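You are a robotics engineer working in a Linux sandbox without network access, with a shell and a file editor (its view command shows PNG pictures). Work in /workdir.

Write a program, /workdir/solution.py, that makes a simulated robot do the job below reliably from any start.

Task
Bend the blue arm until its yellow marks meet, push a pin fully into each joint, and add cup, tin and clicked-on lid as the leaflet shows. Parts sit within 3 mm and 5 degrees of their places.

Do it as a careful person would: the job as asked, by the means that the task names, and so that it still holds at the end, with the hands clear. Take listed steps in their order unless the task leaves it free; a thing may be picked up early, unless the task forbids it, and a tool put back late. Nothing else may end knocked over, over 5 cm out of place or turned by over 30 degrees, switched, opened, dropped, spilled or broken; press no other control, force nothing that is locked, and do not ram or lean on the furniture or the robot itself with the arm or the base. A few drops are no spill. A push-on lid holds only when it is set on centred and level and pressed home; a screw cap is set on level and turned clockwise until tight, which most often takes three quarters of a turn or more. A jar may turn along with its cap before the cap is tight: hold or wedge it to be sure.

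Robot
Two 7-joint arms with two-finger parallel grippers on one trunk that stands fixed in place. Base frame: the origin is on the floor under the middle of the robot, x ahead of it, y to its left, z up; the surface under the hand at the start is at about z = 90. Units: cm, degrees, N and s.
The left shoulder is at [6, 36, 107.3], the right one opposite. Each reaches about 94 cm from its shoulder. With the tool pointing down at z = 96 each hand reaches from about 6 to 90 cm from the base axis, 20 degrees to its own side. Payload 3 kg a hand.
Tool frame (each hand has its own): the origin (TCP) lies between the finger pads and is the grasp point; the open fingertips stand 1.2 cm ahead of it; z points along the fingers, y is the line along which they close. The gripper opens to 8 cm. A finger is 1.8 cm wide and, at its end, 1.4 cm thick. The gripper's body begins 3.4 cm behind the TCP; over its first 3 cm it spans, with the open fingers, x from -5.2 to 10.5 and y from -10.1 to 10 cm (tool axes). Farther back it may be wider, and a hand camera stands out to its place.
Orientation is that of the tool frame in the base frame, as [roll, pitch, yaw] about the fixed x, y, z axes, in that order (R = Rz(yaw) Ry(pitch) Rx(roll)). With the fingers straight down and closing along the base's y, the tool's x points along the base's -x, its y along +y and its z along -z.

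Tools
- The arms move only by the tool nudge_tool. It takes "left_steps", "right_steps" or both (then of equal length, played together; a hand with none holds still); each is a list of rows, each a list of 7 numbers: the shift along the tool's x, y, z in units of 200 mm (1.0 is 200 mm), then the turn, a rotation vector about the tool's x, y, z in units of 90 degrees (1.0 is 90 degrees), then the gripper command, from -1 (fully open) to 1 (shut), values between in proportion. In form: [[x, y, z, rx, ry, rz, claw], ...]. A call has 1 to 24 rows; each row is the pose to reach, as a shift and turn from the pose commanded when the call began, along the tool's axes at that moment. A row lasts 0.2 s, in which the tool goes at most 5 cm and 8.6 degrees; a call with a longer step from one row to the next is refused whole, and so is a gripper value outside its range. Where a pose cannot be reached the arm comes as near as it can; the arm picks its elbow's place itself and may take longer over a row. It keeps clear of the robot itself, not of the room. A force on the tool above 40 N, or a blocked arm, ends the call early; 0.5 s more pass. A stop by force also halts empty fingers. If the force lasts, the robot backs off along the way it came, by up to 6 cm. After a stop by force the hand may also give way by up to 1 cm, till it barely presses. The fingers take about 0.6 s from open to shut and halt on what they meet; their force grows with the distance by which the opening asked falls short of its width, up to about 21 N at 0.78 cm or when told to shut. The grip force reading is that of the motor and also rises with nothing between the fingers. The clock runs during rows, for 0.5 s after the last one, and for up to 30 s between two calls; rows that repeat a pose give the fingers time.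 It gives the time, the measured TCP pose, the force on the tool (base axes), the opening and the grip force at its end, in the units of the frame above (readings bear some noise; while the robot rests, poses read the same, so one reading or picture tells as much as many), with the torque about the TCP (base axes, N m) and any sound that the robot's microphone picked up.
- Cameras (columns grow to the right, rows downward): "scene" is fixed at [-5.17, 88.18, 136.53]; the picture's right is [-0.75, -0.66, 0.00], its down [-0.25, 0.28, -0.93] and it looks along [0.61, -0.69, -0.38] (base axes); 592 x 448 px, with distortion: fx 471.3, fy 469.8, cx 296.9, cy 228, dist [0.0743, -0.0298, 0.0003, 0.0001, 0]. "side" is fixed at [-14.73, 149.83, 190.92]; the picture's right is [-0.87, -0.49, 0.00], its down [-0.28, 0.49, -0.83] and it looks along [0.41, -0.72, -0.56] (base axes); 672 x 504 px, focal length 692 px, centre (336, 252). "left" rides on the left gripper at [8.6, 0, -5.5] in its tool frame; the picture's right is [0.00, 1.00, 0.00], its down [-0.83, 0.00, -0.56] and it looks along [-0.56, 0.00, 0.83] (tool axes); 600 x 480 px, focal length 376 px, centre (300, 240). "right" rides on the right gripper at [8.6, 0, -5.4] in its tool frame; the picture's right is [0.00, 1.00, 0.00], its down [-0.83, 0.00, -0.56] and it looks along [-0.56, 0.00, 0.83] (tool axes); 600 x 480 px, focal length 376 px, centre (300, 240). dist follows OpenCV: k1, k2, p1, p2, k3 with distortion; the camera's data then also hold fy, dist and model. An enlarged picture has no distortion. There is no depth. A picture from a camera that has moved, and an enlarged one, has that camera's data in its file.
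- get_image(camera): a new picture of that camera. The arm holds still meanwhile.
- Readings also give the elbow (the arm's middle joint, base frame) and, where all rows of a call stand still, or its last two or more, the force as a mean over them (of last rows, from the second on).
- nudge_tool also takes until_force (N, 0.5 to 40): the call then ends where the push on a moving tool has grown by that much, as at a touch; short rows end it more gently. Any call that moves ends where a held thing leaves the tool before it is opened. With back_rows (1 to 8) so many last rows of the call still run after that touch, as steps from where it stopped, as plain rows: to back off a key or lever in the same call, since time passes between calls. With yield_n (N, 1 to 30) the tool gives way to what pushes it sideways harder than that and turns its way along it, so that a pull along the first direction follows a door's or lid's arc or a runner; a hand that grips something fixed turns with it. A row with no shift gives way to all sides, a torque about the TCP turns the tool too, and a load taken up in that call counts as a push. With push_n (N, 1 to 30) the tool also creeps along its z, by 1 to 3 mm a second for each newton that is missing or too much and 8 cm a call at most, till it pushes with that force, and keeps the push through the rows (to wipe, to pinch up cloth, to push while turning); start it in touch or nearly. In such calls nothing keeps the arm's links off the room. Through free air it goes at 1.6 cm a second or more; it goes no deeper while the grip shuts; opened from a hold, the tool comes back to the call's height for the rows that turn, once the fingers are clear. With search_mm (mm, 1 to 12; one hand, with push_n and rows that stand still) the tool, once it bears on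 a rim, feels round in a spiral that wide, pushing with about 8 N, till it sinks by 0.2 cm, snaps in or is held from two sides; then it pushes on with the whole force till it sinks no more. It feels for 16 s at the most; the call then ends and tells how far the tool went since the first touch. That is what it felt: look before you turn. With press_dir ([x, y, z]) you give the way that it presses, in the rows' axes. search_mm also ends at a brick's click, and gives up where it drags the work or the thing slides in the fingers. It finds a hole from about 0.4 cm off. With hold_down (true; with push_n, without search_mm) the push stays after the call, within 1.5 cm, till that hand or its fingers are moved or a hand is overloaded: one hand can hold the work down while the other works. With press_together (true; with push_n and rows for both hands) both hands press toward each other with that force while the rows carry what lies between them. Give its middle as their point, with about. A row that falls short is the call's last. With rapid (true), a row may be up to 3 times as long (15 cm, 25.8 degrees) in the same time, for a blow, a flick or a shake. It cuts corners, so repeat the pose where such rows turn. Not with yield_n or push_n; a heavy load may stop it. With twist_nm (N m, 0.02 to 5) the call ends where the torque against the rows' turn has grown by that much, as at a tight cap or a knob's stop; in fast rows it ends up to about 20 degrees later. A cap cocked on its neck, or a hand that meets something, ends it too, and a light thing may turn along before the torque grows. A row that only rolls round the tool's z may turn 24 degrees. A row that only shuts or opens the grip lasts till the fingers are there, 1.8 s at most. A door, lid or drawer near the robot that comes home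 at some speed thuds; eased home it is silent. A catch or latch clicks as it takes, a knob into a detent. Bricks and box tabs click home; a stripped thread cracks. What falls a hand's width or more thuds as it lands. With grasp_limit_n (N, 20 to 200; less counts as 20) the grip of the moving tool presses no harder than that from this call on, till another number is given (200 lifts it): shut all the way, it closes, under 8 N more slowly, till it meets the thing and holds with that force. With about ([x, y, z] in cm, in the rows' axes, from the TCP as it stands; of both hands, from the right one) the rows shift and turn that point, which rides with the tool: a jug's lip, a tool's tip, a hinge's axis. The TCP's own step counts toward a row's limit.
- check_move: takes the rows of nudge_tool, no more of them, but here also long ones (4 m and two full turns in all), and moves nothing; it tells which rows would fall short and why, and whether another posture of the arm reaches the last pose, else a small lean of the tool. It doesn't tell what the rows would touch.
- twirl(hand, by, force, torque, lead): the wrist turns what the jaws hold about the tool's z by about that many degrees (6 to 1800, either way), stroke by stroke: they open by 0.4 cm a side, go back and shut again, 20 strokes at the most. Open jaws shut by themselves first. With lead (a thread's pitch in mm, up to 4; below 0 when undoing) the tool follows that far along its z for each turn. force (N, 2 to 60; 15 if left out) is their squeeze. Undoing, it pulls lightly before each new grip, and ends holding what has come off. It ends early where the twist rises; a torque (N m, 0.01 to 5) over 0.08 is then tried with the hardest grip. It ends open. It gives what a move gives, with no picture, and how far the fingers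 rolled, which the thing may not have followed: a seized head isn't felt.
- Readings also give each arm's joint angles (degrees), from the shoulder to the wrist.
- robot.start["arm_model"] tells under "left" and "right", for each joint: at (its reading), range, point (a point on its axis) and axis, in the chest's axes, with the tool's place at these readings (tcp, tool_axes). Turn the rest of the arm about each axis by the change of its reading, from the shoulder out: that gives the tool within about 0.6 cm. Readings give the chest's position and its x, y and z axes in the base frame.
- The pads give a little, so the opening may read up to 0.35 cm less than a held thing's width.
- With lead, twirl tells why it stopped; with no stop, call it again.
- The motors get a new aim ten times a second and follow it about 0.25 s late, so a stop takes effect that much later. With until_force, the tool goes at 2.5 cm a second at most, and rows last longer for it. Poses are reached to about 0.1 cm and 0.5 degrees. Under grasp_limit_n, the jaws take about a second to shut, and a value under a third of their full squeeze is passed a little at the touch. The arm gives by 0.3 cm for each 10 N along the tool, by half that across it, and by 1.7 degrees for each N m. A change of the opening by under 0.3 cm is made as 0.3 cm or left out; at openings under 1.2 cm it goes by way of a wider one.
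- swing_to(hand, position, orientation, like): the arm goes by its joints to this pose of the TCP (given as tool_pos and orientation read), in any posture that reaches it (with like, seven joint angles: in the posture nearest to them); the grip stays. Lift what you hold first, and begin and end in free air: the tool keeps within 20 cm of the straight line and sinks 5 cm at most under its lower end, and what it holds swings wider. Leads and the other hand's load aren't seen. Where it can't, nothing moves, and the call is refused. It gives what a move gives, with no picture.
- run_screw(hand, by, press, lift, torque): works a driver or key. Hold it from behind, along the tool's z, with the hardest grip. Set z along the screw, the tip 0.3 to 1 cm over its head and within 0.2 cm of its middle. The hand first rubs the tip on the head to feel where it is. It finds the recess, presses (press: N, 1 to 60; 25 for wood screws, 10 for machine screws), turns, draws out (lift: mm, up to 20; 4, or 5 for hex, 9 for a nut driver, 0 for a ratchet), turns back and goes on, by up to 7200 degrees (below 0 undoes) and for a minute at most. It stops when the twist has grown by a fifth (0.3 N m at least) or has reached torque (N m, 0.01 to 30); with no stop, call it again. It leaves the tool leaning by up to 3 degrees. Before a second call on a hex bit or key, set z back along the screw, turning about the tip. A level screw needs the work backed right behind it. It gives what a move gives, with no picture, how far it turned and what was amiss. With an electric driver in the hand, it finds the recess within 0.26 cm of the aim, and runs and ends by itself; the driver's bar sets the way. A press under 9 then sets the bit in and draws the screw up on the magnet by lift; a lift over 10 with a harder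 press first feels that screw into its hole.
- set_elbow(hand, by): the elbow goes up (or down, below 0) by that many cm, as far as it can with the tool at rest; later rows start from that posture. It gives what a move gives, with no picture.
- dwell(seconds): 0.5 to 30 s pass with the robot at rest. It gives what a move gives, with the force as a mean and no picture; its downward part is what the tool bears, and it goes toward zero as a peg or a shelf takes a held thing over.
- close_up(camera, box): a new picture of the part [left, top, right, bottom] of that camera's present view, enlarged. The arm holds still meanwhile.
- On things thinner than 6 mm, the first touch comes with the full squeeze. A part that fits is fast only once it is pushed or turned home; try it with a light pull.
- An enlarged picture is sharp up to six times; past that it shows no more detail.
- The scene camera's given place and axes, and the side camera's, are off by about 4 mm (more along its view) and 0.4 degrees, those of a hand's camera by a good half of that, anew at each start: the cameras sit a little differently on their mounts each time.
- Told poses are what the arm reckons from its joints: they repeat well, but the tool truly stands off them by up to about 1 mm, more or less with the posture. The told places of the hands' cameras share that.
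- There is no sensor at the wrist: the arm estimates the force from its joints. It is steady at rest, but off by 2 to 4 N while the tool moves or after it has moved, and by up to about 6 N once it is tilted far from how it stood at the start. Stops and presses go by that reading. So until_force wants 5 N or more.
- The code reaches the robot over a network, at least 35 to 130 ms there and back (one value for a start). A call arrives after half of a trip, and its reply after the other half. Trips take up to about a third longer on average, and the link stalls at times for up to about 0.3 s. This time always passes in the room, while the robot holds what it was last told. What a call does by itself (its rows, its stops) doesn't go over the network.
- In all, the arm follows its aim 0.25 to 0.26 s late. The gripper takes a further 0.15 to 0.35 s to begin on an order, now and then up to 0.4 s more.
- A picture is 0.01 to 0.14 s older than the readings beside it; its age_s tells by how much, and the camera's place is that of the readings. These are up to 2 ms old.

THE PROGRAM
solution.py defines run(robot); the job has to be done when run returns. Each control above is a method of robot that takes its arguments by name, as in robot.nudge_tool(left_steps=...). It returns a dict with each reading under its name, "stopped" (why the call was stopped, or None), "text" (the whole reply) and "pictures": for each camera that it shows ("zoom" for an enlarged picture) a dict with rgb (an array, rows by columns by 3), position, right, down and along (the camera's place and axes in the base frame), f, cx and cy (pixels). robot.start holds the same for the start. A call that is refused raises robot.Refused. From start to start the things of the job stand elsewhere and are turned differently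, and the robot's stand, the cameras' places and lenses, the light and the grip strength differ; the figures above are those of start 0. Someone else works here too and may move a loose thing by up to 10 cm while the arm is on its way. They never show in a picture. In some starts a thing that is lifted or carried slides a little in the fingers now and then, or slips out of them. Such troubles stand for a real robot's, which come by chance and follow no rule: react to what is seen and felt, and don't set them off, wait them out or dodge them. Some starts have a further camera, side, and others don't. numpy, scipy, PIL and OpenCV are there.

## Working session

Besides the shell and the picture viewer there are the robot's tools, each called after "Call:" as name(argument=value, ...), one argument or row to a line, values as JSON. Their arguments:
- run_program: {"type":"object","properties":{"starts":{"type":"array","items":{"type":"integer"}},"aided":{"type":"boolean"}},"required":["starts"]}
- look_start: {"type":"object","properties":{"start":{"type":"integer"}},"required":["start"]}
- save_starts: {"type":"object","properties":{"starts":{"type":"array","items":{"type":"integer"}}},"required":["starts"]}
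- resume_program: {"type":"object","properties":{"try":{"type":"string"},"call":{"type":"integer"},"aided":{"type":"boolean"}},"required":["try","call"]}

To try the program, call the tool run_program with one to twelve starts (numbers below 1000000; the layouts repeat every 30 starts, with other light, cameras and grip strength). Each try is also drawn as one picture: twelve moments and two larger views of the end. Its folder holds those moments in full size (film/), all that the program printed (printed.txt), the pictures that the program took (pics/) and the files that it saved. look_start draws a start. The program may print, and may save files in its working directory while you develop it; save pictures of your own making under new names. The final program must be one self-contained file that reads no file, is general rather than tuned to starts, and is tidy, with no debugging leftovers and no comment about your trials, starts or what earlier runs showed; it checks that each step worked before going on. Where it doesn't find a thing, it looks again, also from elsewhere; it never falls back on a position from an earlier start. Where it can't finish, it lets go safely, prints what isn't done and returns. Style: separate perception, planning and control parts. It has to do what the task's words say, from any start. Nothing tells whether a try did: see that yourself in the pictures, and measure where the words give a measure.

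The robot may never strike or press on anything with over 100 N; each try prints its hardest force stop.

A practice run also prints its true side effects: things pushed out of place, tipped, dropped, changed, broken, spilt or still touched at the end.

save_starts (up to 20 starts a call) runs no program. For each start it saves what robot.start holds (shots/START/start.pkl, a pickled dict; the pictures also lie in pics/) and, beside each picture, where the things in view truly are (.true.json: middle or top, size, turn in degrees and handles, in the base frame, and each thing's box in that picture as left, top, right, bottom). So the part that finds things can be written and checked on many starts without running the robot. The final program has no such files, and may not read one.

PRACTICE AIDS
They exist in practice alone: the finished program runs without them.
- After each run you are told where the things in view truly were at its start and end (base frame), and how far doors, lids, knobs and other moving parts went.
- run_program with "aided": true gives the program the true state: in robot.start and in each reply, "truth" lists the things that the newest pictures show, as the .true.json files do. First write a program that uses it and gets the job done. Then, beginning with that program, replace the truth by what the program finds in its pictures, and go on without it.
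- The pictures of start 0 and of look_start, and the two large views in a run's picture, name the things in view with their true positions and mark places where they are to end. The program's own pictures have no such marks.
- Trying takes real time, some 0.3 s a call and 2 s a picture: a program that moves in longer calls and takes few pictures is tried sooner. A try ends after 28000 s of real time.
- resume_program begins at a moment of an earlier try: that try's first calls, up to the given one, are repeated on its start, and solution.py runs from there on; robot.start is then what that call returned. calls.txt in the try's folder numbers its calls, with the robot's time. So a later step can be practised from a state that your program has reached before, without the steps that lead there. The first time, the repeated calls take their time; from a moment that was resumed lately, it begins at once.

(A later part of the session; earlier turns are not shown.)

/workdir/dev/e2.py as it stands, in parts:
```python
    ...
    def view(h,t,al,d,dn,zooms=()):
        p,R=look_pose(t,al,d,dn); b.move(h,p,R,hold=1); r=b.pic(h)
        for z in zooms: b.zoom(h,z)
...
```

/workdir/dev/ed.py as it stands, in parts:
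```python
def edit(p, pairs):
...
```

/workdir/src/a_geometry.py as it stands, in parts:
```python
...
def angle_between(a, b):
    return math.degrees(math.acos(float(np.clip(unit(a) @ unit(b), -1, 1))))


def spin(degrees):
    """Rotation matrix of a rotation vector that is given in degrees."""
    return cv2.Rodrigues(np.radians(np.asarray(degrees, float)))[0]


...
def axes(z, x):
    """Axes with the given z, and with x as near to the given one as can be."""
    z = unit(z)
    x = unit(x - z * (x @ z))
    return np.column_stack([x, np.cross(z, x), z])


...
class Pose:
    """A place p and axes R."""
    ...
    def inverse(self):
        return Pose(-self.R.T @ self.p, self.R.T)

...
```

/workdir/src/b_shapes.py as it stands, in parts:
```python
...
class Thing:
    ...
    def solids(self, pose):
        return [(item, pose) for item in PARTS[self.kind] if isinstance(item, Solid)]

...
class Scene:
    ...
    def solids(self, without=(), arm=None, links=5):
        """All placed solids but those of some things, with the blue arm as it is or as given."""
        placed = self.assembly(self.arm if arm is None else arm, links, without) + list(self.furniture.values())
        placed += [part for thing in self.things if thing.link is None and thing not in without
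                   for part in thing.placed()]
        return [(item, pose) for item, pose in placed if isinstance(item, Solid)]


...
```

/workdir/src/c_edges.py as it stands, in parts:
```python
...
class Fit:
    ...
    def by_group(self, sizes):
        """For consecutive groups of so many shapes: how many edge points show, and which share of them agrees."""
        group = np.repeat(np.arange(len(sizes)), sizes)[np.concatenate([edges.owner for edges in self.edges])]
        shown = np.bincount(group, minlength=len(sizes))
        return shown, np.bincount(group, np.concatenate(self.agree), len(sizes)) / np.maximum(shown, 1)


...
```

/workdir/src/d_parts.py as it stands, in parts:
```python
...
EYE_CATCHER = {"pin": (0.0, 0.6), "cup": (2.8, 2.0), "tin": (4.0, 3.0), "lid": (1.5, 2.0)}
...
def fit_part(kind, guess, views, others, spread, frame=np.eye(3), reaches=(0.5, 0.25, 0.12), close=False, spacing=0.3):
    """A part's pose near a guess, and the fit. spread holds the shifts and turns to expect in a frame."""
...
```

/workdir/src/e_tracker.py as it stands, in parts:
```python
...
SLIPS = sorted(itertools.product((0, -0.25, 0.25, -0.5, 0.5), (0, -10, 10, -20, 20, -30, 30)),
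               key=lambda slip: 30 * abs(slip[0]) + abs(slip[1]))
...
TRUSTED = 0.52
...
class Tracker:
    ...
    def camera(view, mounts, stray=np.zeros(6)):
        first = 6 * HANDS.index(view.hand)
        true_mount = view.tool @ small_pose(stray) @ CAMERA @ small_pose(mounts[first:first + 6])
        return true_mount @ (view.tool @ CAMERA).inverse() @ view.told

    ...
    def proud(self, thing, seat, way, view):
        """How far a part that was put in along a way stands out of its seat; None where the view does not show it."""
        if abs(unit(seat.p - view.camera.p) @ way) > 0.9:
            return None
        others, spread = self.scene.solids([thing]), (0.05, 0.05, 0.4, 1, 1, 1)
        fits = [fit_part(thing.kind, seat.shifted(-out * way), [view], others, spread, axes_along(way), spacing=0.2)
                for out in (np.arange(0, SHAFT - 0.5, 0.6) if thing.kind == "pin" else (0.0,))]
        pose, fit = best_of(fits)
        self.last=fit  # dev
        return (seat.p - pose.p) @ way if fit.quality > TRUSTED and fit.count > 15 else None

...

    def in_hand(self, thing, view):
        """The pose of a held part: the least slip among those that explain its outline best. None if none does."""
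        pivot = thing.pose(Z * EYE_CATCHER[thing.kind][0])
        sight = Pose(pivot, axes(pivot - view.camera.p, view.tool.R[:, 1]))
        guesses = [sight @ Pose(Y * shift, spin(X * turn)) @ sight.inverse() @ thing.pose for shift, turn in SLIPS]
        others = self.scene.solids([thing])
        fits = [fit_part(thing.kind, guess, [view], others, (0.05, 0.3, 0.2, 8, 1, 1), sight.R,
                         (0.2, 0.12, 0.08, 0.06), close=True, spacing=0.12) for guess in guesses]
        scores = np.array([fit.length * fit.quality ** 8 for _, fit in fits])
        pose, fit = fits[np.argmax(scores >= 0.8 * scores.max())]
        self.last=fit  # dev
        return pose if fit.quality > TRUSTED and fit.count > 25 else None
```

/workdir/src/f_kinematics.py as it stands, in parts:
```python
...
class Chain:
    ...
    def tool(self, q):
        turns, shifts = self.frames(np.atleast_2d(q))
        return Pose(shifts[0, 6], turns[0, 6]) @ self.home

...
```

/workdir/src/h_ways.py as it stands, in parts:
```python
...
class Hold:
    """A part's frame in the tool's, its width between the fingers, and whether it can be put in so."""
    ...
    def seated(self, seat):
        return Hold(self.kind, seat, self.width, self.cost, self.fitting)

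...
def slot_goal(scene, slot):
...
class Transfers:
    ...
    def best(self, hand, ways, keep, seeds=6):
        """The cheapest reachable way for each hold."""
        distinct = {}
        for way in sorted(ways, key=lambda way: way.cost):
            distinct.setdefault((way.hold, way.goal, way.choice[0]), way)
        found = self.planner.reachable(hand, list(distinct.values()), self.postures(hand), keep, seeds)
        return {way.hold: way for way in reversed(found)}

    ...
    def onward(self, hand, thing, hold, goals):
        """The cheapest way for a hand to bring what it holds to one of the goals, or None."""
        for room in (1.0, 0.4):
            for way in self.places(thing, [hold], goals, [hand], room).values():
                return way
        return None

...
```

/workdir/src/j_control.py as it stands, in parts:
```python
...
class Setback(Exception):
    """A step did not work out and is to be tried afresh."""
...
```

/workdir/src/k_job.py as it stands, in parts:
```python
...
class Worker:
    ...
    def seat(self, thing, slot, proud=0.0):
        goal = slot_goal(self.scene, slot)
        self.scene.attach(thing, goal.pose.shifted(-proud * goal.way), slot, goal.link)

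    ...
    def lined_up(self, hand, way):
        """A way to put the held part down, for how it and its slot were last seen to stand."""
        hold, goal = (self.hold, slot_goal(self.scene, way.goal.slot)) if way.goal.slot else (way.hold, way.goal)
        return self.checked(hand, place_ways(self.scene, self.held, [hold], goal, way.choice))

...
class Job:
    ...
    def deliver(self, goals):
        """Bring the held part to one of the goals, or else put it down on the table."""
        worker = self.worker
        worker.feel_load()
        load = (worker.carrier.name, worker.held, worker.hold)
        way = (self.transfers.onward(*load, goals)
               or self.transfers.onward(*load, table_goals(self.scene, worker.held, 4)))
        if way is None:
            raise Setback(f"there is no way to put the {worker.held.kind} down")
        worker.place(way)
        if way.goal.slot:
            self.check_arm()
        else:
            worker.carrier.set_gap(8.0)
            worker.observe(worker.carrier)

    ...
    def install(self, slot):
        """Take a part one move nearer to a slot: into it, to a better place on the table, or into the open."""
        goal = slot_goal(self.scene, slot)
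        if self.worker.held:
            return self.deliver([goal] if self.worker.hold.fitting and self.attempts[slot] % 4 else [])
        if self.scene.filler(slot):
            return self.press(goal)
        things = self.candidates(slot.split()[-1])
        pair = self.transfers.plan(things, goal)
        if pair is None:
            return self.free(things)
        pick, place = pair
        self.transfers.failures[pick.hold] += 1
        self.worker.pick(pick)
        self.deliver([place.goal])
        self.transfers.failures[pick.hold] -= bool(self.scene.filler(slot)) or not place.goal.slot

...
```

```bash
cd /workdir; cat src/h_ways.py
```

```text
# --------------------------------------------------------------------------
# Planning: ways to bend the joints
# --------------------------------------------------------------------------


class Grip:
    """Where the tool takes hold of a link: its pose in the link's frame, the width there and the solids touched."""

    def __init__(self, link, pose, width, touched, cost):
        self.link, self.pose, self.width, self.touched, self.cost = link, pose, width, touched, cost


def grip_poses(x, spot, side):
    """The two poses that come from one side onto a spot in a link's plane and close across that plane."""
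    return [Pose(np.append(x, spot), axes(np.append(0, -polar(side)), np.append(0, polar(side + flip))))
            for flip in (90, -90)]


def arm_grips(link, touched, faces, along, places, edges):
    return [Grip(link, pose, faces[1] - faces[0] + 0.2, touched,
                 abs(lean) / 60 + abs(place - places[1]) / 8 + (edge - edges[0]) / 3)
            for place in places for edge in edges for lean in (-40, -20, 0, 20, 40)
            for pose in grip_poses(np.mean(faces), place * polar(along) + edge * polar(along - 90), along - 90 + lean)]


def ring_grips():
    """Grips across the wrist's ring. Those with the fingertips alone leave room for the tin."""
    centre = Pose((*WRIST_RING[:2], 0))
    sides = [(side, 0.0) for side in (90, 98, 106, 113, 120, 130, 140)]
    sides += [(side, 0.7) for side in (150, 156, 162, 170, 180)]
    return [Grip(4, centre @ Pose(R=spin(Z * turn)) @ pose.backed(back), 5.1, LINKS[4][-1:],
                 abs(side - 120) / 60 + abs(turn) / 40)
            for side, back in sides for turn in (0, -12, 12, -25, 25, -40, 40) for pose in grip_poses(0, (0, 0), side)]


UPPER_GRIPS = arm_grips(2, LINKS[2][:1], FRONT, 110, (9, 11, 12.5), (1.0, 1.8))
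FOREARM_GRIPS = arm_grips(3, LINKS[3][:2], BACK, 235, (6.5, 8, 9.5), (2.2, 2.9))
# For each joint, the sets of grips by which it can be bent.
GRIPS = ((FOREARM_GRIPS, UPPER_GRIPS), (UPPER_GRIPS,), (FOREARM_GRIPS,), (ring_grips(),))


def bend_ways(scene, joint, grips):
    """Ways that take hold of one link, turn a joint until its marks meet, and let go."""
    link, opening = grips[0].link, min(8.0, grips[0].width + 2.6)
    stages = []
    for angle in np.linspace(scene.arm[4 + joint], 0, 5):
        arm = with_angle(scene.arm, joint, angle)
        solids = scene.solids(arm=arm)
        stages.append((link_poses(arm)[link], [part for part in solids if part[0] not in grips[0].touched],
                       [part for part in solids if part[0] in grips[0].touched]))

    def near(grip, stage, back=0.0):
        frame, others, touched = stages[stage]
        return Step((frame @ grip.pose).backed(back), opening, others, touched)

    def far(grip, stage):
        frame, others, touched = stages[stage]
        return Step((frame @ grip.pose).backed(9.0), opening, others + touched, room=SWING_ROOM)

    short_lever = joint == 0 and link == 2
    return [Way([far(grip, 0), near(grip, 0, 4.0)] + [near(grip, stage) for stage in range(5)]
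                + [near(grip, 4, 4.0), far(grip, 4)], grip.cost + 1.5 * short_lever, grip, link) for grip in grips]


# --------------------------------------------------------------------------
# Planning: ways to pick parts up and to put them in
# --------------------------------------------------------------------------

ROLLS = range(0, 360, 15)
RISE, AWAY = 2.5, 7.5
# How far above its seat the lid comes to rest before it is pressed.
LID_PROUD = 0.3


class Hold:
    """A part's frame in the tool's, its width between the fingers, and whether it can be put in so."""

    def __init__(self, kind, seat, width, cost, fitting=True):
        self.kind, self.seat, self.width, self.cost, self.fitting = kind, seat, width, cost, fitting
        self.opening = min(8.0, width + (1.8 if kind == "pin" else 2.4))
        self.load = np.array([(*seat(Z * z), radius) for z, radius in BULK[kind]])

    def seated(self, seat):
        return Hold(self.kind, seat, self.width, self.cost, self.fitting)

    def fits(self, gap):
        return self.width - 0.45 < gap < self.width + 0.4

    def tool_for(self, pose, roll):
        return pose @ Pose(R=spin(Z * roll)) @ self.seat.inverse()


def leaning(lean):
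    """The directions down and level, in the frame of a tool that leans with its camera low."""
    turn = spin(Y * lean)
    return turn @ Z, turn @ X


def pin_holds():
    """Holds across the head, across the shaft and from end to end, just clear of the table."""
    holds = []
    for lean in (-45, -30, -15, 0, 15, 30):
        down, level = leaning(lean)
        line = fingertip(down) - 0.57 * down + level * np.linspace(-2, 2, 161)[:, None]
        spot = line[finger_solids(0)[0].clearance(line + 0.5 * Y) < 0].mean(0)
        for sign in (1, -1):
            for axis, place, width, cost in ((sign * level, 0.0, 1.6, 0.0), (sign * level, 2.9, 0.6, 0.6),
                                             (sign * Y, 1.8, 5.4, 0.8)):
                fitting = place == 0 and axis[2] > -0.01
                holds.append(Hold("pin", Pose(spot - place * axis, axes(axis, -down)), width,
                                  cost + abs(lean) / 90 + 0.5 * (axis[0] > 0 and fitting), fitting))
    return holds


def vessel_holds(kind, height, width, up=1):
    """Holds from above and from the side, with the fingertips at a height from the foot.

    With up = -1 they are for a vessel that stands on its head.
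    """
    holds = []
    for lean in (0, 20, 41, 46, -20, -45, -65, -90):
        down, level = leaning(lean)
        seat = Pose(down * (up * height + fingertip(down) @ down), axes(-up * down, level))
        holds.append(Hold(kind, seat, width, abs(lean) / 60, up > 0))
    return holds


HOLDS = {"pin": pin_holds(), "lid": vessel_holds("lid", 2.15, 1.76),
         "tin": vessel_holds("tin", 4.75, 4.0) + vessel_holds("tin", 2.4, 3.7, -1),
         "cup": vessel_holds("cup", 3.2, 5.0) + vessel_holds("cup", 2.2, 4.15, -1)}


class Goal:
    """Where a part is to go, the direction and length of its last run, and the slot and link that take it."""

    def __init__(self, pose, way, run, slot=None, link=None, cost=0.0):
        self.pose, self.way, self.run, self.slot, self.link, self.cost = pose, way, run, slot, link, cost


# The places for the parts, in the leaflet's order.
SLOTS = tuple(f"{joint} pin" for joint in JOINTS) + ("tin", "lid", "cup")


def slot_goal(scene, slot):
    frames = link_poses(scene.arm)
    if slot == "cup":
        return Goal(frame_on(frames[0](np.append(CUP_RING[:2], PLATE_TOP)), Z), -Z, 2.0, slot, 0)
    if slot in ("tin", "lid"):
        foot, run = (0.0, TIN_FLANGE + 1.2) if slot == "tin" else (LID_FOOT, 2.6)
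        up = frames[4].z
        return Goal(frame_on(frames[4](WRIST_RING) + (foot - TIN_FLANGE) * up, up), -up, run, slot, 4)
    link, mouth, way = HOLES[SLOTS.index(slot)]
    way = frames[link].R @ way
    return Goal(frame_on(frames[link](mouth) - HEAD_HALF * way, way), way, SHAFT + 1.0, slot, link)


def standing_proud(scene, slot):
    """How far the part in a slot stands out of its seat; inf where there is none."""
    thing, goal = scene.filler(slot), slot_goal(scene, slot)
    return (goal.pose.p - thing.pose.p) @ goal.way if thing else np.inf


def sinking(arm, tool):
    """The blue arm's values once a load on its ring has used up the play, and the poses that follow the ring there."""
    sunk = np.concatenate([arm[:5], np.full(3, PLAY)])
    seat = link_poses(arm)[4].inverse() @ tool
    return sunk, [link_poses(values)[4] @ seat for values in np.linspace(arm, sunk, 5)[1:]]


def table_goals(scene, thing, count):
    """Free places on the table, near the thing and far from all else, to lay or stand it on."""
    across = np.arange(max(-45, scene.arm[1] - 55), min(45, scene.arm[1] + 33), 3)
    spots = balls(np.arange(36, 56, 3), across, (TABLE + 2,), 0)
    room = clearance(spots[:, None], scene.solids([thing]), 11.0)
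    costs = 0.5 * (11 - room) + 0.02 * np.linalg.norm(spots[:, :3] - thing.pose.p, axis=1)
    costs += 0.02 * np.abs(spots[:, 0] - 45)
    goals = []
    for _ in range(count):
        spot, cost = spots[costs.argmin(), :3], costs.min()
        costs = np.where(np.linalg.norm(spots[:, :3] - spot, axis=1) < 13, np.inf, costs)
        for rank, (rise, height) in enumerate(RESTS[thing.kind][:1 if thing.kind in ("pin", "lid") else 2]):
            for axis in resting_axes(rise, 45):
                place = spot + Z * (height - 2) - 1.8 * axis * (1, 1, 0)
                goals.append(Goal(frame_on(place, axis), -Z, RISE, cost=cost + 3 * rank))
    return goals


def ways_out(way, tool):
    """Directions in which a hand may leave after backing out against the given way, with their cost."""
    return [(-way, 0.0), (unit(-way - 1.2 * tool.z), 0.15), (unit(-way - X + 0.3 * Z), 0.4)]


def in_sight(tool, point):
    """Whether a hand's camera has a point well within its picture."""
    across, down, along = (tool @ CAMERA).inverse()(point)
    return abs(across) < 0.6 * along and -0.45 * along < down < 0.3 * along


def pick_ways(scene, thing, holds, only=None):
    """Ways that come down on a thing, take it and lift it."""
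    others, own = scene.solids([thing]), thing.solids(thing.pose)
    everything, middle = others + own, thing.middle
    ways = []
    for hold, roll in itertools.product(holds, [only[0]] if only else ROLLS):
        grip = hold.tool_for(thing.pose, roll)
        if grip.z[2] < 0.1 and abs(grip.R[2, 1]) < 0.4:
            raised = grip.shifted(RISE * Z)
            for exit_, (out, cost) in enumerate(ways_out(-Z, grip)):
                if not only or exit_ == only[1]:
                    clear = raised.shifted(AWAY * out)
                    steps = [Step(clear, hold.opening, everything, room=SWING_ROOM),
                             Step(raised, hold.opening, others, own), Step(grip, hold.opening, others, own),
                             Step(raised, hold.width, others, load=hold.load),
                             Step(clear, hold.width, others, load=hold.load, room=SWING_ROOM)]
                    cost += hold.cost + 2 * abs(grip.R[2, 1]) + (not in_sight(clear, middle))
                    ways.append(Way(steps, cost, (roll, exit_), hold, thing, hold))
    return ways


def pressing_pose(tool, goal):
    """The pose in which the leading edge of the shut fingers lies on the head of a seated pin."""
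    return Pose(goal.pose(-HEAD_HALF * Z) - tool.R @ fingertip(goal.way @ tool.R), tool.R)


def place_ways(scene, thing, holds, goal, only=None):
    """Ways that bring a held thing to a goal and leave it there.

    A pin is left standing proud in its hole and is then pressed home with the fingertips.
    """
    others, own = scene.solids([thing]), thing.solids(goal.pose)
    pressed = thing.kind == "pin" and goal.slot is not None
    prouds = (1.0, 1.5, 2.0) if pressed else {"lid": (LID_PROUD,), None: (0.0, 0.25, 0.6, 1.5)}.get(goal.slot, (0.0,))
    ways = []
    for hold, roll in itertools.product(holds, [only[0]] if only else ROLLS):
        home = hold.tool_for(goal.pose, roll)
        if home.z[2] > 0.1 or (goal.slot is None and abs(home.R[2, 1]) > 0.4):
            continue
        before = home.shifted(-goal.run * goal.way)
        for (exit_, (out, cost)), proud in itertools.product(enumerate(ways_out(goal.way, home)), prouds):
            if only and exit_ != only[1]:
                continue
            clear = before.shifted((AWAY - 2.0) * out)
            steps = [Step(clear, hold.width, others, load=hold.load, room=SWING_ROOM),
                     Step(before, hold.width, others, load=hold.load),
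                     Step(home.shifted(-proud * goal.way), hold.opening, others)]
            if pressed:
                press = pressing_pose(home, goal)
                steps += [Step(press.shifted(-(proud + 1.0) * goal.way), hold.opening, others),
                          Step(press, 0.0, others)]
            gap = 0.0 if pressed else hold.opening
            steps += [Step(before, gap, others, own), Step(clear, gap, others + own, room=SWING_ROOM)]
            cost += goal.cost + (0.5 if pressed else 2.0) * proud
            ways.append(Way(steps, cost, (roll, exit_, proud), hold, thing, hold, goal))
    return ways


def press_ways(scene, goal, only=None):
    """Ways for the shut fingers to a pin that stands proud in its hole, and on until it is home."""
    pin = scene.filler(goal.slot)
    others, own = scene.solids([pin]), pin.solids(pin.pose)
    ways = []
    for lean, roll in [only] if only else itertools.product((-90, -60, -30, 0, 30, 45), ROLLS):
        press = pressing_pose(goal.pose @ Pose(R=spin(Z * roll) @ spin(Y * lean)), goal)
        behind = press.shifted(-(standing_proud(scene, goal.slot) + 1.0) * goal.way)
        for out, cost in ways_out(goal.way, press):
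            steps = [Step(behind.shifted((AWAY - 2.0) * out), 0.0, others + own, room=SWING_ROOM),
                     Step(behind, 0.0, others + own), Step(press, 0.0, others)]
            ways.append(Way(steps, cost + abs(lean) / 120, (lean, roll)))
    return ways


class Pusher:
    """A tool that pushes things along the table with its lower fingertip, or with both shut."""

    def __init__(self, gap, tilt, lean, yaw):
        self.gap, self.cost = gap, abs(tilt) / 40 + abs(lean) / 60
        self.turn = spin(Z * yaw) @ spin(X * (180 + tilt)) @ spin(Y * lean)
        points = finger_balls(gap)[:, :3] @ self.turn.T
        self.tip = points[points[:, 2] < points[:, 2].min() + 1.0]

    def behind(self, spot, way):
        """The tool's pose in which the tip, on its way, has just come to a spot."""
        path = axes(Z, way)
        ahead, across, up = (self.tip @ path).T
        return Pose(spot - path @ vec(ahead.max(), across.mean(), up.min()), self.turn)


# A pushing fingertip passes just over the table, or just over the blue arm's plate.
PUSH_HEIGHTS = (0.3, PLATE_TOP + 0.2)


def pusher_probes(scene, thing):
    """Ways that bring each kind of pusher to where a thing is, to tell which ones have room there."""
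    others, spot = scene.solids([thing]), np.append(thing.pose.p[:2], TABLE + PUSH_HEIGHTS[1])
    hands = [(0.0, tilt) for tilt in (0, -20, 20)] + [(8.0, tilt) for tilt in (-12, 12, -25, 25, -40, 40)]
    pushers = [Pusher(gap, tilt, lean, yaw) for (gap, tilt), lean, yaw
               in itertools.product(hands, range(-45, 46, 15), range(0, 360, 15))]
    return [Way([Step(pusher.behind(spot, X), pusher.gap, others)], pusher.cost, pusher) for pusher in pushers]


def free_shifts(scene, thing):
    """Shifts along the table that a thing has room for, first those that bring it most into the open.

    A lying thing that is pushed aslant rolls off to the side.
    """
    others, bulk, found = scene.solids([thing]), thing.bulk(), []
    for turn, length in itertools.product(range(0, 360, 18), (4, 7, 11)):
        shift = length * heading(azimuth(thing.pose.z) + turn)
        passed = bulk + np.linspace(0.1, 1, 10)[:, None, None] * np.append(shift, 0)
        x, y, _ = thing.middle + shift
        if x > AREA_X[0] + 5 and clearance(passed, others).min() > min(0.3, clearance(bulk, others) - 0.1):
            room = clearance(balls([x], [y], TABLE + vec(1, 7, 14, 21), 0)[:, None], others, 12.0)
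            aslant = abs(polar(2 * turn)[1]) * (1 - thing.pose.z[2] ** 2)
            found.append((0.1 * length + 0.3 * shift[0] + 4 * aslant - room.clip(0, (4, 12, 12, 12)).sum(), shift))
    return [shift for _, shift in sorted(found, key=lambda pair: pair[0])]


def shove_ways(scene, thing, pushers, shift):
    """Ways that come down behind a thing and push it along the table. They are left as they were entered."""
    others, own, way = scene.solids([thing]), thing.solids(thing.pose), unit(shift)
    moved = thing.solids(thing.pose.shifted(shift))
    ahead, across, _ = ((thing.bulk()[:, :3] - thing.pose.p) @ axes(Z, way)).T
    radii = thing.bulk()[:, 3]
    spot = thing.pose.p - way * ((radii - ahead)[np.abs(across) < radii + 1.2].max() + 0.6)
    ways = []
    for pusher, height in itertools.product(pushers, PUSH_HEIGHTS):
        start = pusher.behind(np.append(spot[:2], scene.floor_at(thing.pose.p) + height), way)
        raised, stroke = start.shifted(RISE * Z), shift + 0.6 * way
        for out, cost in ways_out(-Z, start):
            steps = [Step(raised.shifted(AWAY * out), pusher.gap, others + own, room=SWING_ROOM)]
            steps += [Step(pose, pusher.gap, others + own) for pose in (raised, start)]
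            steps += [Step(start.shifted(share * stroke), pusher.gap, others) for share in (0.25, 0.5, 0.75)]
            steps += [Step(start.shifted(stroke), pusher.gap, others, moved)]
            ways.append(Way(steps, pusher.cost + cost + height, shift, thing=thing))
    return ways


class Transfers:
    """Finds a pick and a place that go together, if need be by way of a free spot on the table."""

    def __init__(self, planner, scene, postures):
        self.planner, self.scene, self.postures = planner, scene, postures
        self.failures = collections.Counter()

    def best(self, hand, ways, keep, seeds=6):
        """The cheapest reachable way for each hold."""
        distinct = {}
        for way in sorted(ways, key=lambda way: way.cost):
            distinct.setdefault((way.hold, way.goal, way.choice[0]), way)
        found = self.planner.reachable(hand, list(distinct.values()), self.postures(hand), keep, seeds)
        return {way.hold: way for way in reversed(found)}

    def picks(self, things, holds):
        """For each hand and hold, the cheapest way to pick up one of the things."""
        found = {}
        for thing in things:
            ways = self.planner.clear_ways(pick_ways(self.scene, thing, holds))
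            for hand in HANDS:
                for hold, way in self.best(hand, ways, 24).items():
                    way.cost += 0.7 * self.failures[hold]
                    if (hand, hold) not in found or way.cost < found[hand, hold].cost:
                        found[hand, hold] = way
        return found

    def places(self, thing, holds, goals, hands=HANDS, room=1.0):
        """For each hand and hold, the cheapest way to bring the thing to one of the goals."""
        ways = [way for goal in goals for way in self.planner.clear_ways(
            [way.with_room(room) for way in place_ways(self.scene, thing, holds, goal)])]
        return {(hand, hold): way for hand in hands for hold, way in self.best(hand, ways, 24).items()}

    @staticmethod
    def cheapest(picks, places):
        pairs = [(picks[key], places[key]) for key in picks if key in places]
        return min(pairs, key=lambda pair: pair[0].cost + pair[1].cost, default=None)

    def finals(self, thing, goal):
        """The ways in which a thing can be put in at its goal, and the holds that they use."""
        finals = self.places(thing, [hold for hold in HOLDS[thing.kind] if hold.fitting], [goal])
        return finals, list(dict.fromkeys(hold for _, hold in finals))

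    def stops(self, thing, finals, useful):
        """Places on the table from which the thing can be taken to its goal, the cheapest first."""
        stops, lies = [], thing.pose
        for stop in table_goals(self.scene, thing, 3):
            thing.pose = stop.pose
            onward = self.cheapest(self.picks([thing], useful), finals)
            if onward:
                stop.cost += onward[0].cost + onward[1].cost
                stops.append(stop)
        thing.pose = lies
        return sorted(stops, key=lambda stop: stop.cost)[:8]

    def plan(self, things, goal):
        """A pick and a place that bring one of the things to the goal, or at least nearer to it."""
        finals, useful = self.finals(things[0], goal)
        direct = self.cheapest(self.picks(things, useful), finals)
        cost = direct[0].cost + direct[1].cost if direct else np.inf
        if not finals or cost < 9:
            return direct
        firsts = sorted(self.picks(things, HOLDS[things[0].kind]).items(), key=lambda item: item[1].cost)
        for thing in dict.fromkeys(way.thing for _, way in firsts):
            mine = dict([(key, way) for key, way in firsts if way.thing is thing][:8])
            holds = list(dict.fromkeys(hold for _, hold in mine))
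            pair = self.cheapest(mine, self.places(thing, holds, self.stops(thing, finals, useful)))
            if pair and pair[0].cost + pair[1].cost < cost + 1:
                return pair
        return direct

    def onward(self, hand, thing, hold, goals):
        """The cheapest way for a hand to bring what it holds to one of the goals, or None."""
        for room in (1.0, 0.4):
            for way in self.places(thing, [hold], goals, [hand], room).values():
                return way
        return None

    def shoves(self, thing):
        """For each free shift that a hand can give a thing, the cheapest way to do so."""
        def reachable(ways, keep):
            ways = self.planner.clear_ways(ways)
            return sorted((way for hand in HANDS
                           for way in self.planner.reachable(hand, ways, self.postures(hand), keep, 6)),
                          key=lambda way: way.cost)

        pushers = list(dict.fromkeys(way.choice for way in reachable(pusher_probes(self.scene, thing), 300)))[:100]
        for shift in free_shifts(self.scene, thing):
            yield from reachable(shove_ways(self.scene, thing, pushers, shift), 30)[:1]

    def shove(self, thing):
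        """A way to push a thing to where it can be picked up, or at least toward there; or None."""
        ways, lies = [], thing.pose
        for way in itertools.islice(self.shoves(thing), self.failures[thing], self.failures[thing] + 10):
            thing.pose = lies.shifted(way.choice)
            easy = any(pick.cost < 4 for pick in self.picks([thing], HOLDS[thing.kind]).values())
            thing.pose = lies
            if easy:
                return way
            ways.append(way)
        hemmed_in = clearance(thing.bulk(), self.scene.solids([thing]), 20.0) < 15
        return ways[0] if ways and hemmed_in else None
```

```bash
cd /workdir/dev; python3 - <<'E'
from ed import edit
edit('e_tracker.py',[
(('    def in_hand(self, thing, view):','        self.last=fit  # dev\n        return pose if fit.quality > TRUSTED and fit.count > 25'),
'''    def in_hand(self, thing, view):
        """The pose of a held part: the least slip among those that explain its outline best. None if none does."""
        def score(pose, fit):
            end_on = thing.kind == "pin" and fit.by_group([1, 1, 1])[0][1] < 8
            likelihood = math.exp(-(angle_between(pose.z, thing.pose.z) / 35) ** 2) * (0.3 if end_on else 1.0)
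            return fit.length * fit.quality ** 12 * likelihood

        pivot = thing.pose(Z * EYE_CATCHER[thing.kind][0])
        sight = Pose(pivot, axes(pivot - view.camera.p, view.tool.R[:, 1]))
        guesses = [sight @ Pose(Y * shift, spin(X * turn)) @ sight.inverse() @ thing.pose for shift, turn in SLIPS]
        others = self.scene.solids([thing])
        fits = [fit_part(thing.kind, guess, [view], others, (0.05, 0.3, 0.15, 8, 1, 1), sight.R,
                         (0.2, 0.12, 0.08, 0.06), close=True, spacing=0.12) for guess in guesses]
        scores = np.array([score(pose, fit) for pose, fit in fits])
        pose, fit = fits[np.argmax(scores >= 0.9 * scores.max())]
'''),
])
edit('h_ways.py',[
('''    def seated(self, seat):
        return Hold(self.kind, seat, self.width, self.cost, self.fitting)
''','''    def seated(self, seat):
        """The hold as it is seen to be. A part that seems to have turned far is to be taken afresh."""
        return Hold(self.kind, seat, self.width, self.cost, self.fitting and angle_between(seat.z, self.seat.z) < 15)
''')])
edit('k_job.py',[
('''        hold, goal = (self.hold, slot_goal(self.scene, way.goal.slot)) if way.goal.slot else (way.hold, way.goal)
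''','''        if way.goal.slot and not self.hold.fitting:
            raise Setback(f"the {self.held.kind} has turned in the fingers")
        hold, goal = (self.hold, slot_goal(self.scene, way.goal.slot)) if way.goal.slot else (way.hold, way.goal)
'''),
('''        way = (self.transfers.onward(*load, goals)
''','''        way = (self.transfers.onward(*load, [goal for goal in goals if worker.hold.fitting or not goal.slot])
'''),
('''[goal] if self.worker.hold.fitting and self.attempts[slot] % 4 else []''','''[goal] if self.attempts[slot] % 4 else []'''),
])
E
cd ..; sh build.sh; grep -n "def angle_between" -A4 src/a_geometry.py; sed -n 1,60p src/d_parts.py; cat dev/ih4.py dev/ih3.py; nproc
```

```text
49:def angle_between(a, b):
50-    return math.degrees(math.acos(float(np.clip(unit(a) @ unit(b), -1, 1))))
51-
52-
53-def spin(degrees):


# --------------------------------------------------------------------------
# Perception: finding the loose parts
# --------------------------------------------------------------------------

# How each part can come to rest: the rise of its axis, and the height of its frame.
RESTS = {"pin": ((0, HEAD_RADIUS), (90, HEAD_HALF)), "cup": ((90, 0), (8, 1.76), (-90, CUP_TOP)),
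         "tin": ((90, 0), (9, 1.68), (-90, TIN_TOP), (-7, 2.85)), "lid": ((90, 0), (-35, 2.62), (-90, 3.3))}
# The point on each part's axis that catches the eye, and how far from it the eye may be caught.
EYE_CATCHER = {"pin": (0.0, 0.6), "cup": (2.8, 2.0), "tin": (4.0, 3.0), "lid": (1.5, 2.0)}
GRAIN = 0.15


def resting_axes(rise, step):
    """The directions, step degrees apart, of a part's axis that rises by so much."""
    turns = range(0, 360, step) if abs(rise) < 90 else (0,)
    return [heading(turn) * polar(rise)[0] + Z * polar(rise)[1] for turn in turns]


def log_slopes(view, blur):
    """How the logarithms of the colours change along rows and columns, per blur pixels."""
    logs = cv2.GaussianBlur(np.log(view.rgb + 8.0), (0, 0), 0.9 * blur)
    return [cv2.Sobel(logs, cv2.CV_32F, *order, scale=blur / 8) for order in ((1, 0), (0, 1))]


def eye_catchers(view, kind, others):
    """Pixels at which a part of some kind may be, the likeliest first."""
    scale = view.f * max(0.5, -view.camera.z[2]) / (view.camera.p[2] - TABLE)
    free = ~view.mask([part for part in others if part[0] is not LINKS[0][0]])
    reddish, yellowish = tinted(view.rgb, (1, -1, 0)), tinted(view.rgb, (0, 1, -1))
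    if kind == "pin":
        cue = cv2.GaussianBlur(np.float32(free & (reddish > 0.65) & (yellowish < 0.4)), (0, 0), 0.5 * scale) / 0.3
    elif kind == "cup":
        cue = cv2.GaussianBlur(np.float32(free & (reddish > 0.25) & (yellowish > 0.5)), (0, 0), 1.8 * scale) / 0.2
    else:
        u, v = (np.tanh(slope.mean(2) / 0.08) * free for slope in log_slopes(view, max(1.0, GRAIN * scale)))
        uu, uv, vv = (cv2.GaussianBlur(product, (0, 0), 1.6 * scale) for product in (u * u, u * v, v * v))
        cue = ((uu + vv) / 2 - np.hypot((uu - vv) / 2, uv)) / 0.025
    rows, columns = np.nonzero((cue > 1) & (cue >= cv2.dilate(cue, np.ones((round(1.5 * scale),) * 2))) & free)
    pixels = np.column_stack([columns, rows])[np.argsort(-cue[rows, columns])]
    spots = view.on_level(pixels, TABLE + 1)
    return pixels[(spots[:, 0] > AREA_X[0]) & (spots[:, 0] < AREA_X[1]) & (np.abs(spots[:, 1]) < AREA_Y[1])][:8]


def matching_poses(view, kind, pixel, rests, scene, others):
    """Resting poses of a part near a pixel, the one whose outline lies best on the picture's edges first."""
    along, reach = EYE_CATCHER[kind]
    floor = scene.floor_at(view.on_level(pixel, TABLE + 1.5))
    grain = max(1.0, GRAIN * view.f / ((view.on_level(pixel, floor + 1) - view.camera.p) @ view.camera.z))
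    slopes = log_slopes(view, grain)
    steps = np.arange(-round(reach / GRAIN), round(reach / GRAIN) + 1) * grain
    shifts = np.array(list(itertools.product(steps, steps)))
    found = []
    for rise, height in rests:
        for axis in resting_axes(rise, 12):
            def pose_at(spot):
                return frame_on(view.on_level(spot, floor + height + along * axis[2]) - along * axis, axis)

            edges = Edges(view, Thing(kind, pose_at(pixel)).placed(), others, 0.5)
import env
from ih3 import *
import time
G=env.__dict__
def shapes(creases,rim):
    s=[lathe(((-.9,.65),(-.855,.755),(-.75,.8),(.9,.8)),RED,n=24),lathe(((.9,.3),(4.32,.3),(4.5,.18)),METAL,creases,n=12)]
    if rim: s.append(Decal(at_z(circle(.8,n=24),.9),Z,METAL))
    return s
OLD=PARTS['pin']
def length(fit,pose):
    e=fit.edges[0];c=corners_of(Thing('pin',pose).placed());px=e.view.project(c)
    seg=np.linalg.norm(px[e.ends[:,0]]-px[e.ends[:,1]],axis=1);L=np.linalg.norm(c[e.ends[:,0]]-c[e.ends[:,1]],axis=1)
    _,inv,cnt=np.unique(e.ends,axis=0,return_inverse=True,return_counts=True)
    w=seg/np.ceil(L/np.where(e.owner<2,.12,.06))*e.depth/e.view.f
    return (w*fit.agree[0]).sum(),w.sum()
def candidates(v,prior,slips,spread,reaches):
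    pivot=prior.p;sight=Pose(pivot,axes(pivot-v.camera.p,v.tool.R[:,1]));out=[]
    for shift,turn in slips:
        g=sight@Pose(Y*shift,spin(X*turn))@sight.inverse()@prior
        pose,fit=fit_part('pin',g,[v],[],spread,sight.R,reaches,.12)
        out.append((pose,fit,*length(fit,pose)))
    return out
def items():
    out=[]
    for p in cases(RUNS):
        if p['kind']!='pin' or p['hold'].width!=1.6: continue
        h=p['hold'];nrm=np.cross(h.seat.z,Y)
        for f,t,_ in p['looks'][:2]:
            if np.linalg.norm(t[:3]-h.seat(Z*1.8))<.3 and abs((t[:3]-h.seat(Z*1.8))@nrm)<.13: out.append((p,f,h.seat))
    B='/workdir/runs/036_start14/pics/'
    h=[h for h in HOLDS['pin'] if h.width==1.6 and abs(h.seat.z[0]-.707)<.01 and h.seat.z[2]>0][0]
    for n in (194,199): out.append((dict(hand='left',mounts=vec(.15,.08,.15,-.03,.05,.02,0,0,0,0,0,0)),B+f'{n}_zoom.png',h.seat))
    return out
def ang(z): return math.degrees(math.atan2(z[2],z[0]))
def err(seat,q):
    nrm=np.cross(seat.z,Y);d=q(Z*4.5)-seat(Z*4.5)
    return (ang(q.z)-ang(seat.z)+180)%360-180,d@nrm,d[1]
if __name__=='__main__':
    I=items();np.set_printoptions(linewidth=200,suppress=True,precision=2)
    for name,sh in (('old',OLD),('outline',shapes(False,False)),('crease',shapes(True,False)),('rim',shapes(True,True))):
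      PARTS['pin']=sh
      for reaches in ((.5,.25,.12,.08),(.2,.12,.08,.06)):
        R=[]
        for p,f,seat in I:
            v=view_of(p,f);(pose,fit,a,b),=candidates(v,v.tool@seat,[(0,0)],(.05,.4,.003,8,1,1),reaches)
            R.append((round(ang(seat.z))%360,*err(seat,v.tool.inverse()@pose),fit.quality))
        R=np.array(R)
        print(name,reaches[0],' | '.join('%d n%d %.1f/%.1f %.2f/%.2f q%.2f'%(a,len(r),np.sqrt((r[:,1]**2).mean()),abs(r[:,1]).max(),np.sqrt((r[:,2]**2).mean()),abs(r[:,2]).max(),r[:,4].min()) for a in np.unique(R[:,0]) for r in [R[R[:,0]==a]]),flush=True)
from ihdata import *
def view_of(p,f):
    v=mkview(f,p['hand'],p.get('gap',1.5));v.camera=Tracker.camera(v,p['mounts']);return v
if __name__=='__main__':
  res=[]
  for p in cases(RUNS):
    if p['kind']!='pin' or p['hold'].width!=1.6: continue
    h=p['hold'];ax=h.seat.z;a=round(math.degrees(math.atan2(ax[2],ax[0])))
    f,t,_=p['looks'][0]
    if np.linalg.norm(t[:3]-h.seat(Z*1.8))>.27: continue
    v=view_of(p,f);base=v.tool@h.seat
    def shape(x):
        pose=base@Pose(x[:3],spin(x[3:6]))
        r,rear,fil,sr,tip,ch,tr=x[6:]
        return [(lathe(((rear,r-fil),(rear+.3*fil,r-.3*fil),(rear+fil,r),(.9,r)),RED,n=24),pose),(lathe(((.9,sr),(tip-ch,sr),(tip,tr)),METAL,True,n=16),pose)]
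    prior=vec(0,0,0,0,0,0,.8,-.9,.15,.3,4.5,.2,.18)
    fit=fit_edges([v],shape,prior,np.diag(np.square((.07,.07,.2,.7,.7,.1,.03,.08,.08,.03,.1,.1,.05))),(.25,.15,.1,.06,.05),spacing=.06,tolerance=.03)
    res.append((a,fit.quality,*fit.values))
  res=np.array(res);np.set_printoptions(linewidth=200,suppress=True,precision=3)
  for a in np.unique(res[:,0]):
    r=res[res[:,0]==a];print(a,len(r),np.median(r[:,1:],0))
2
```

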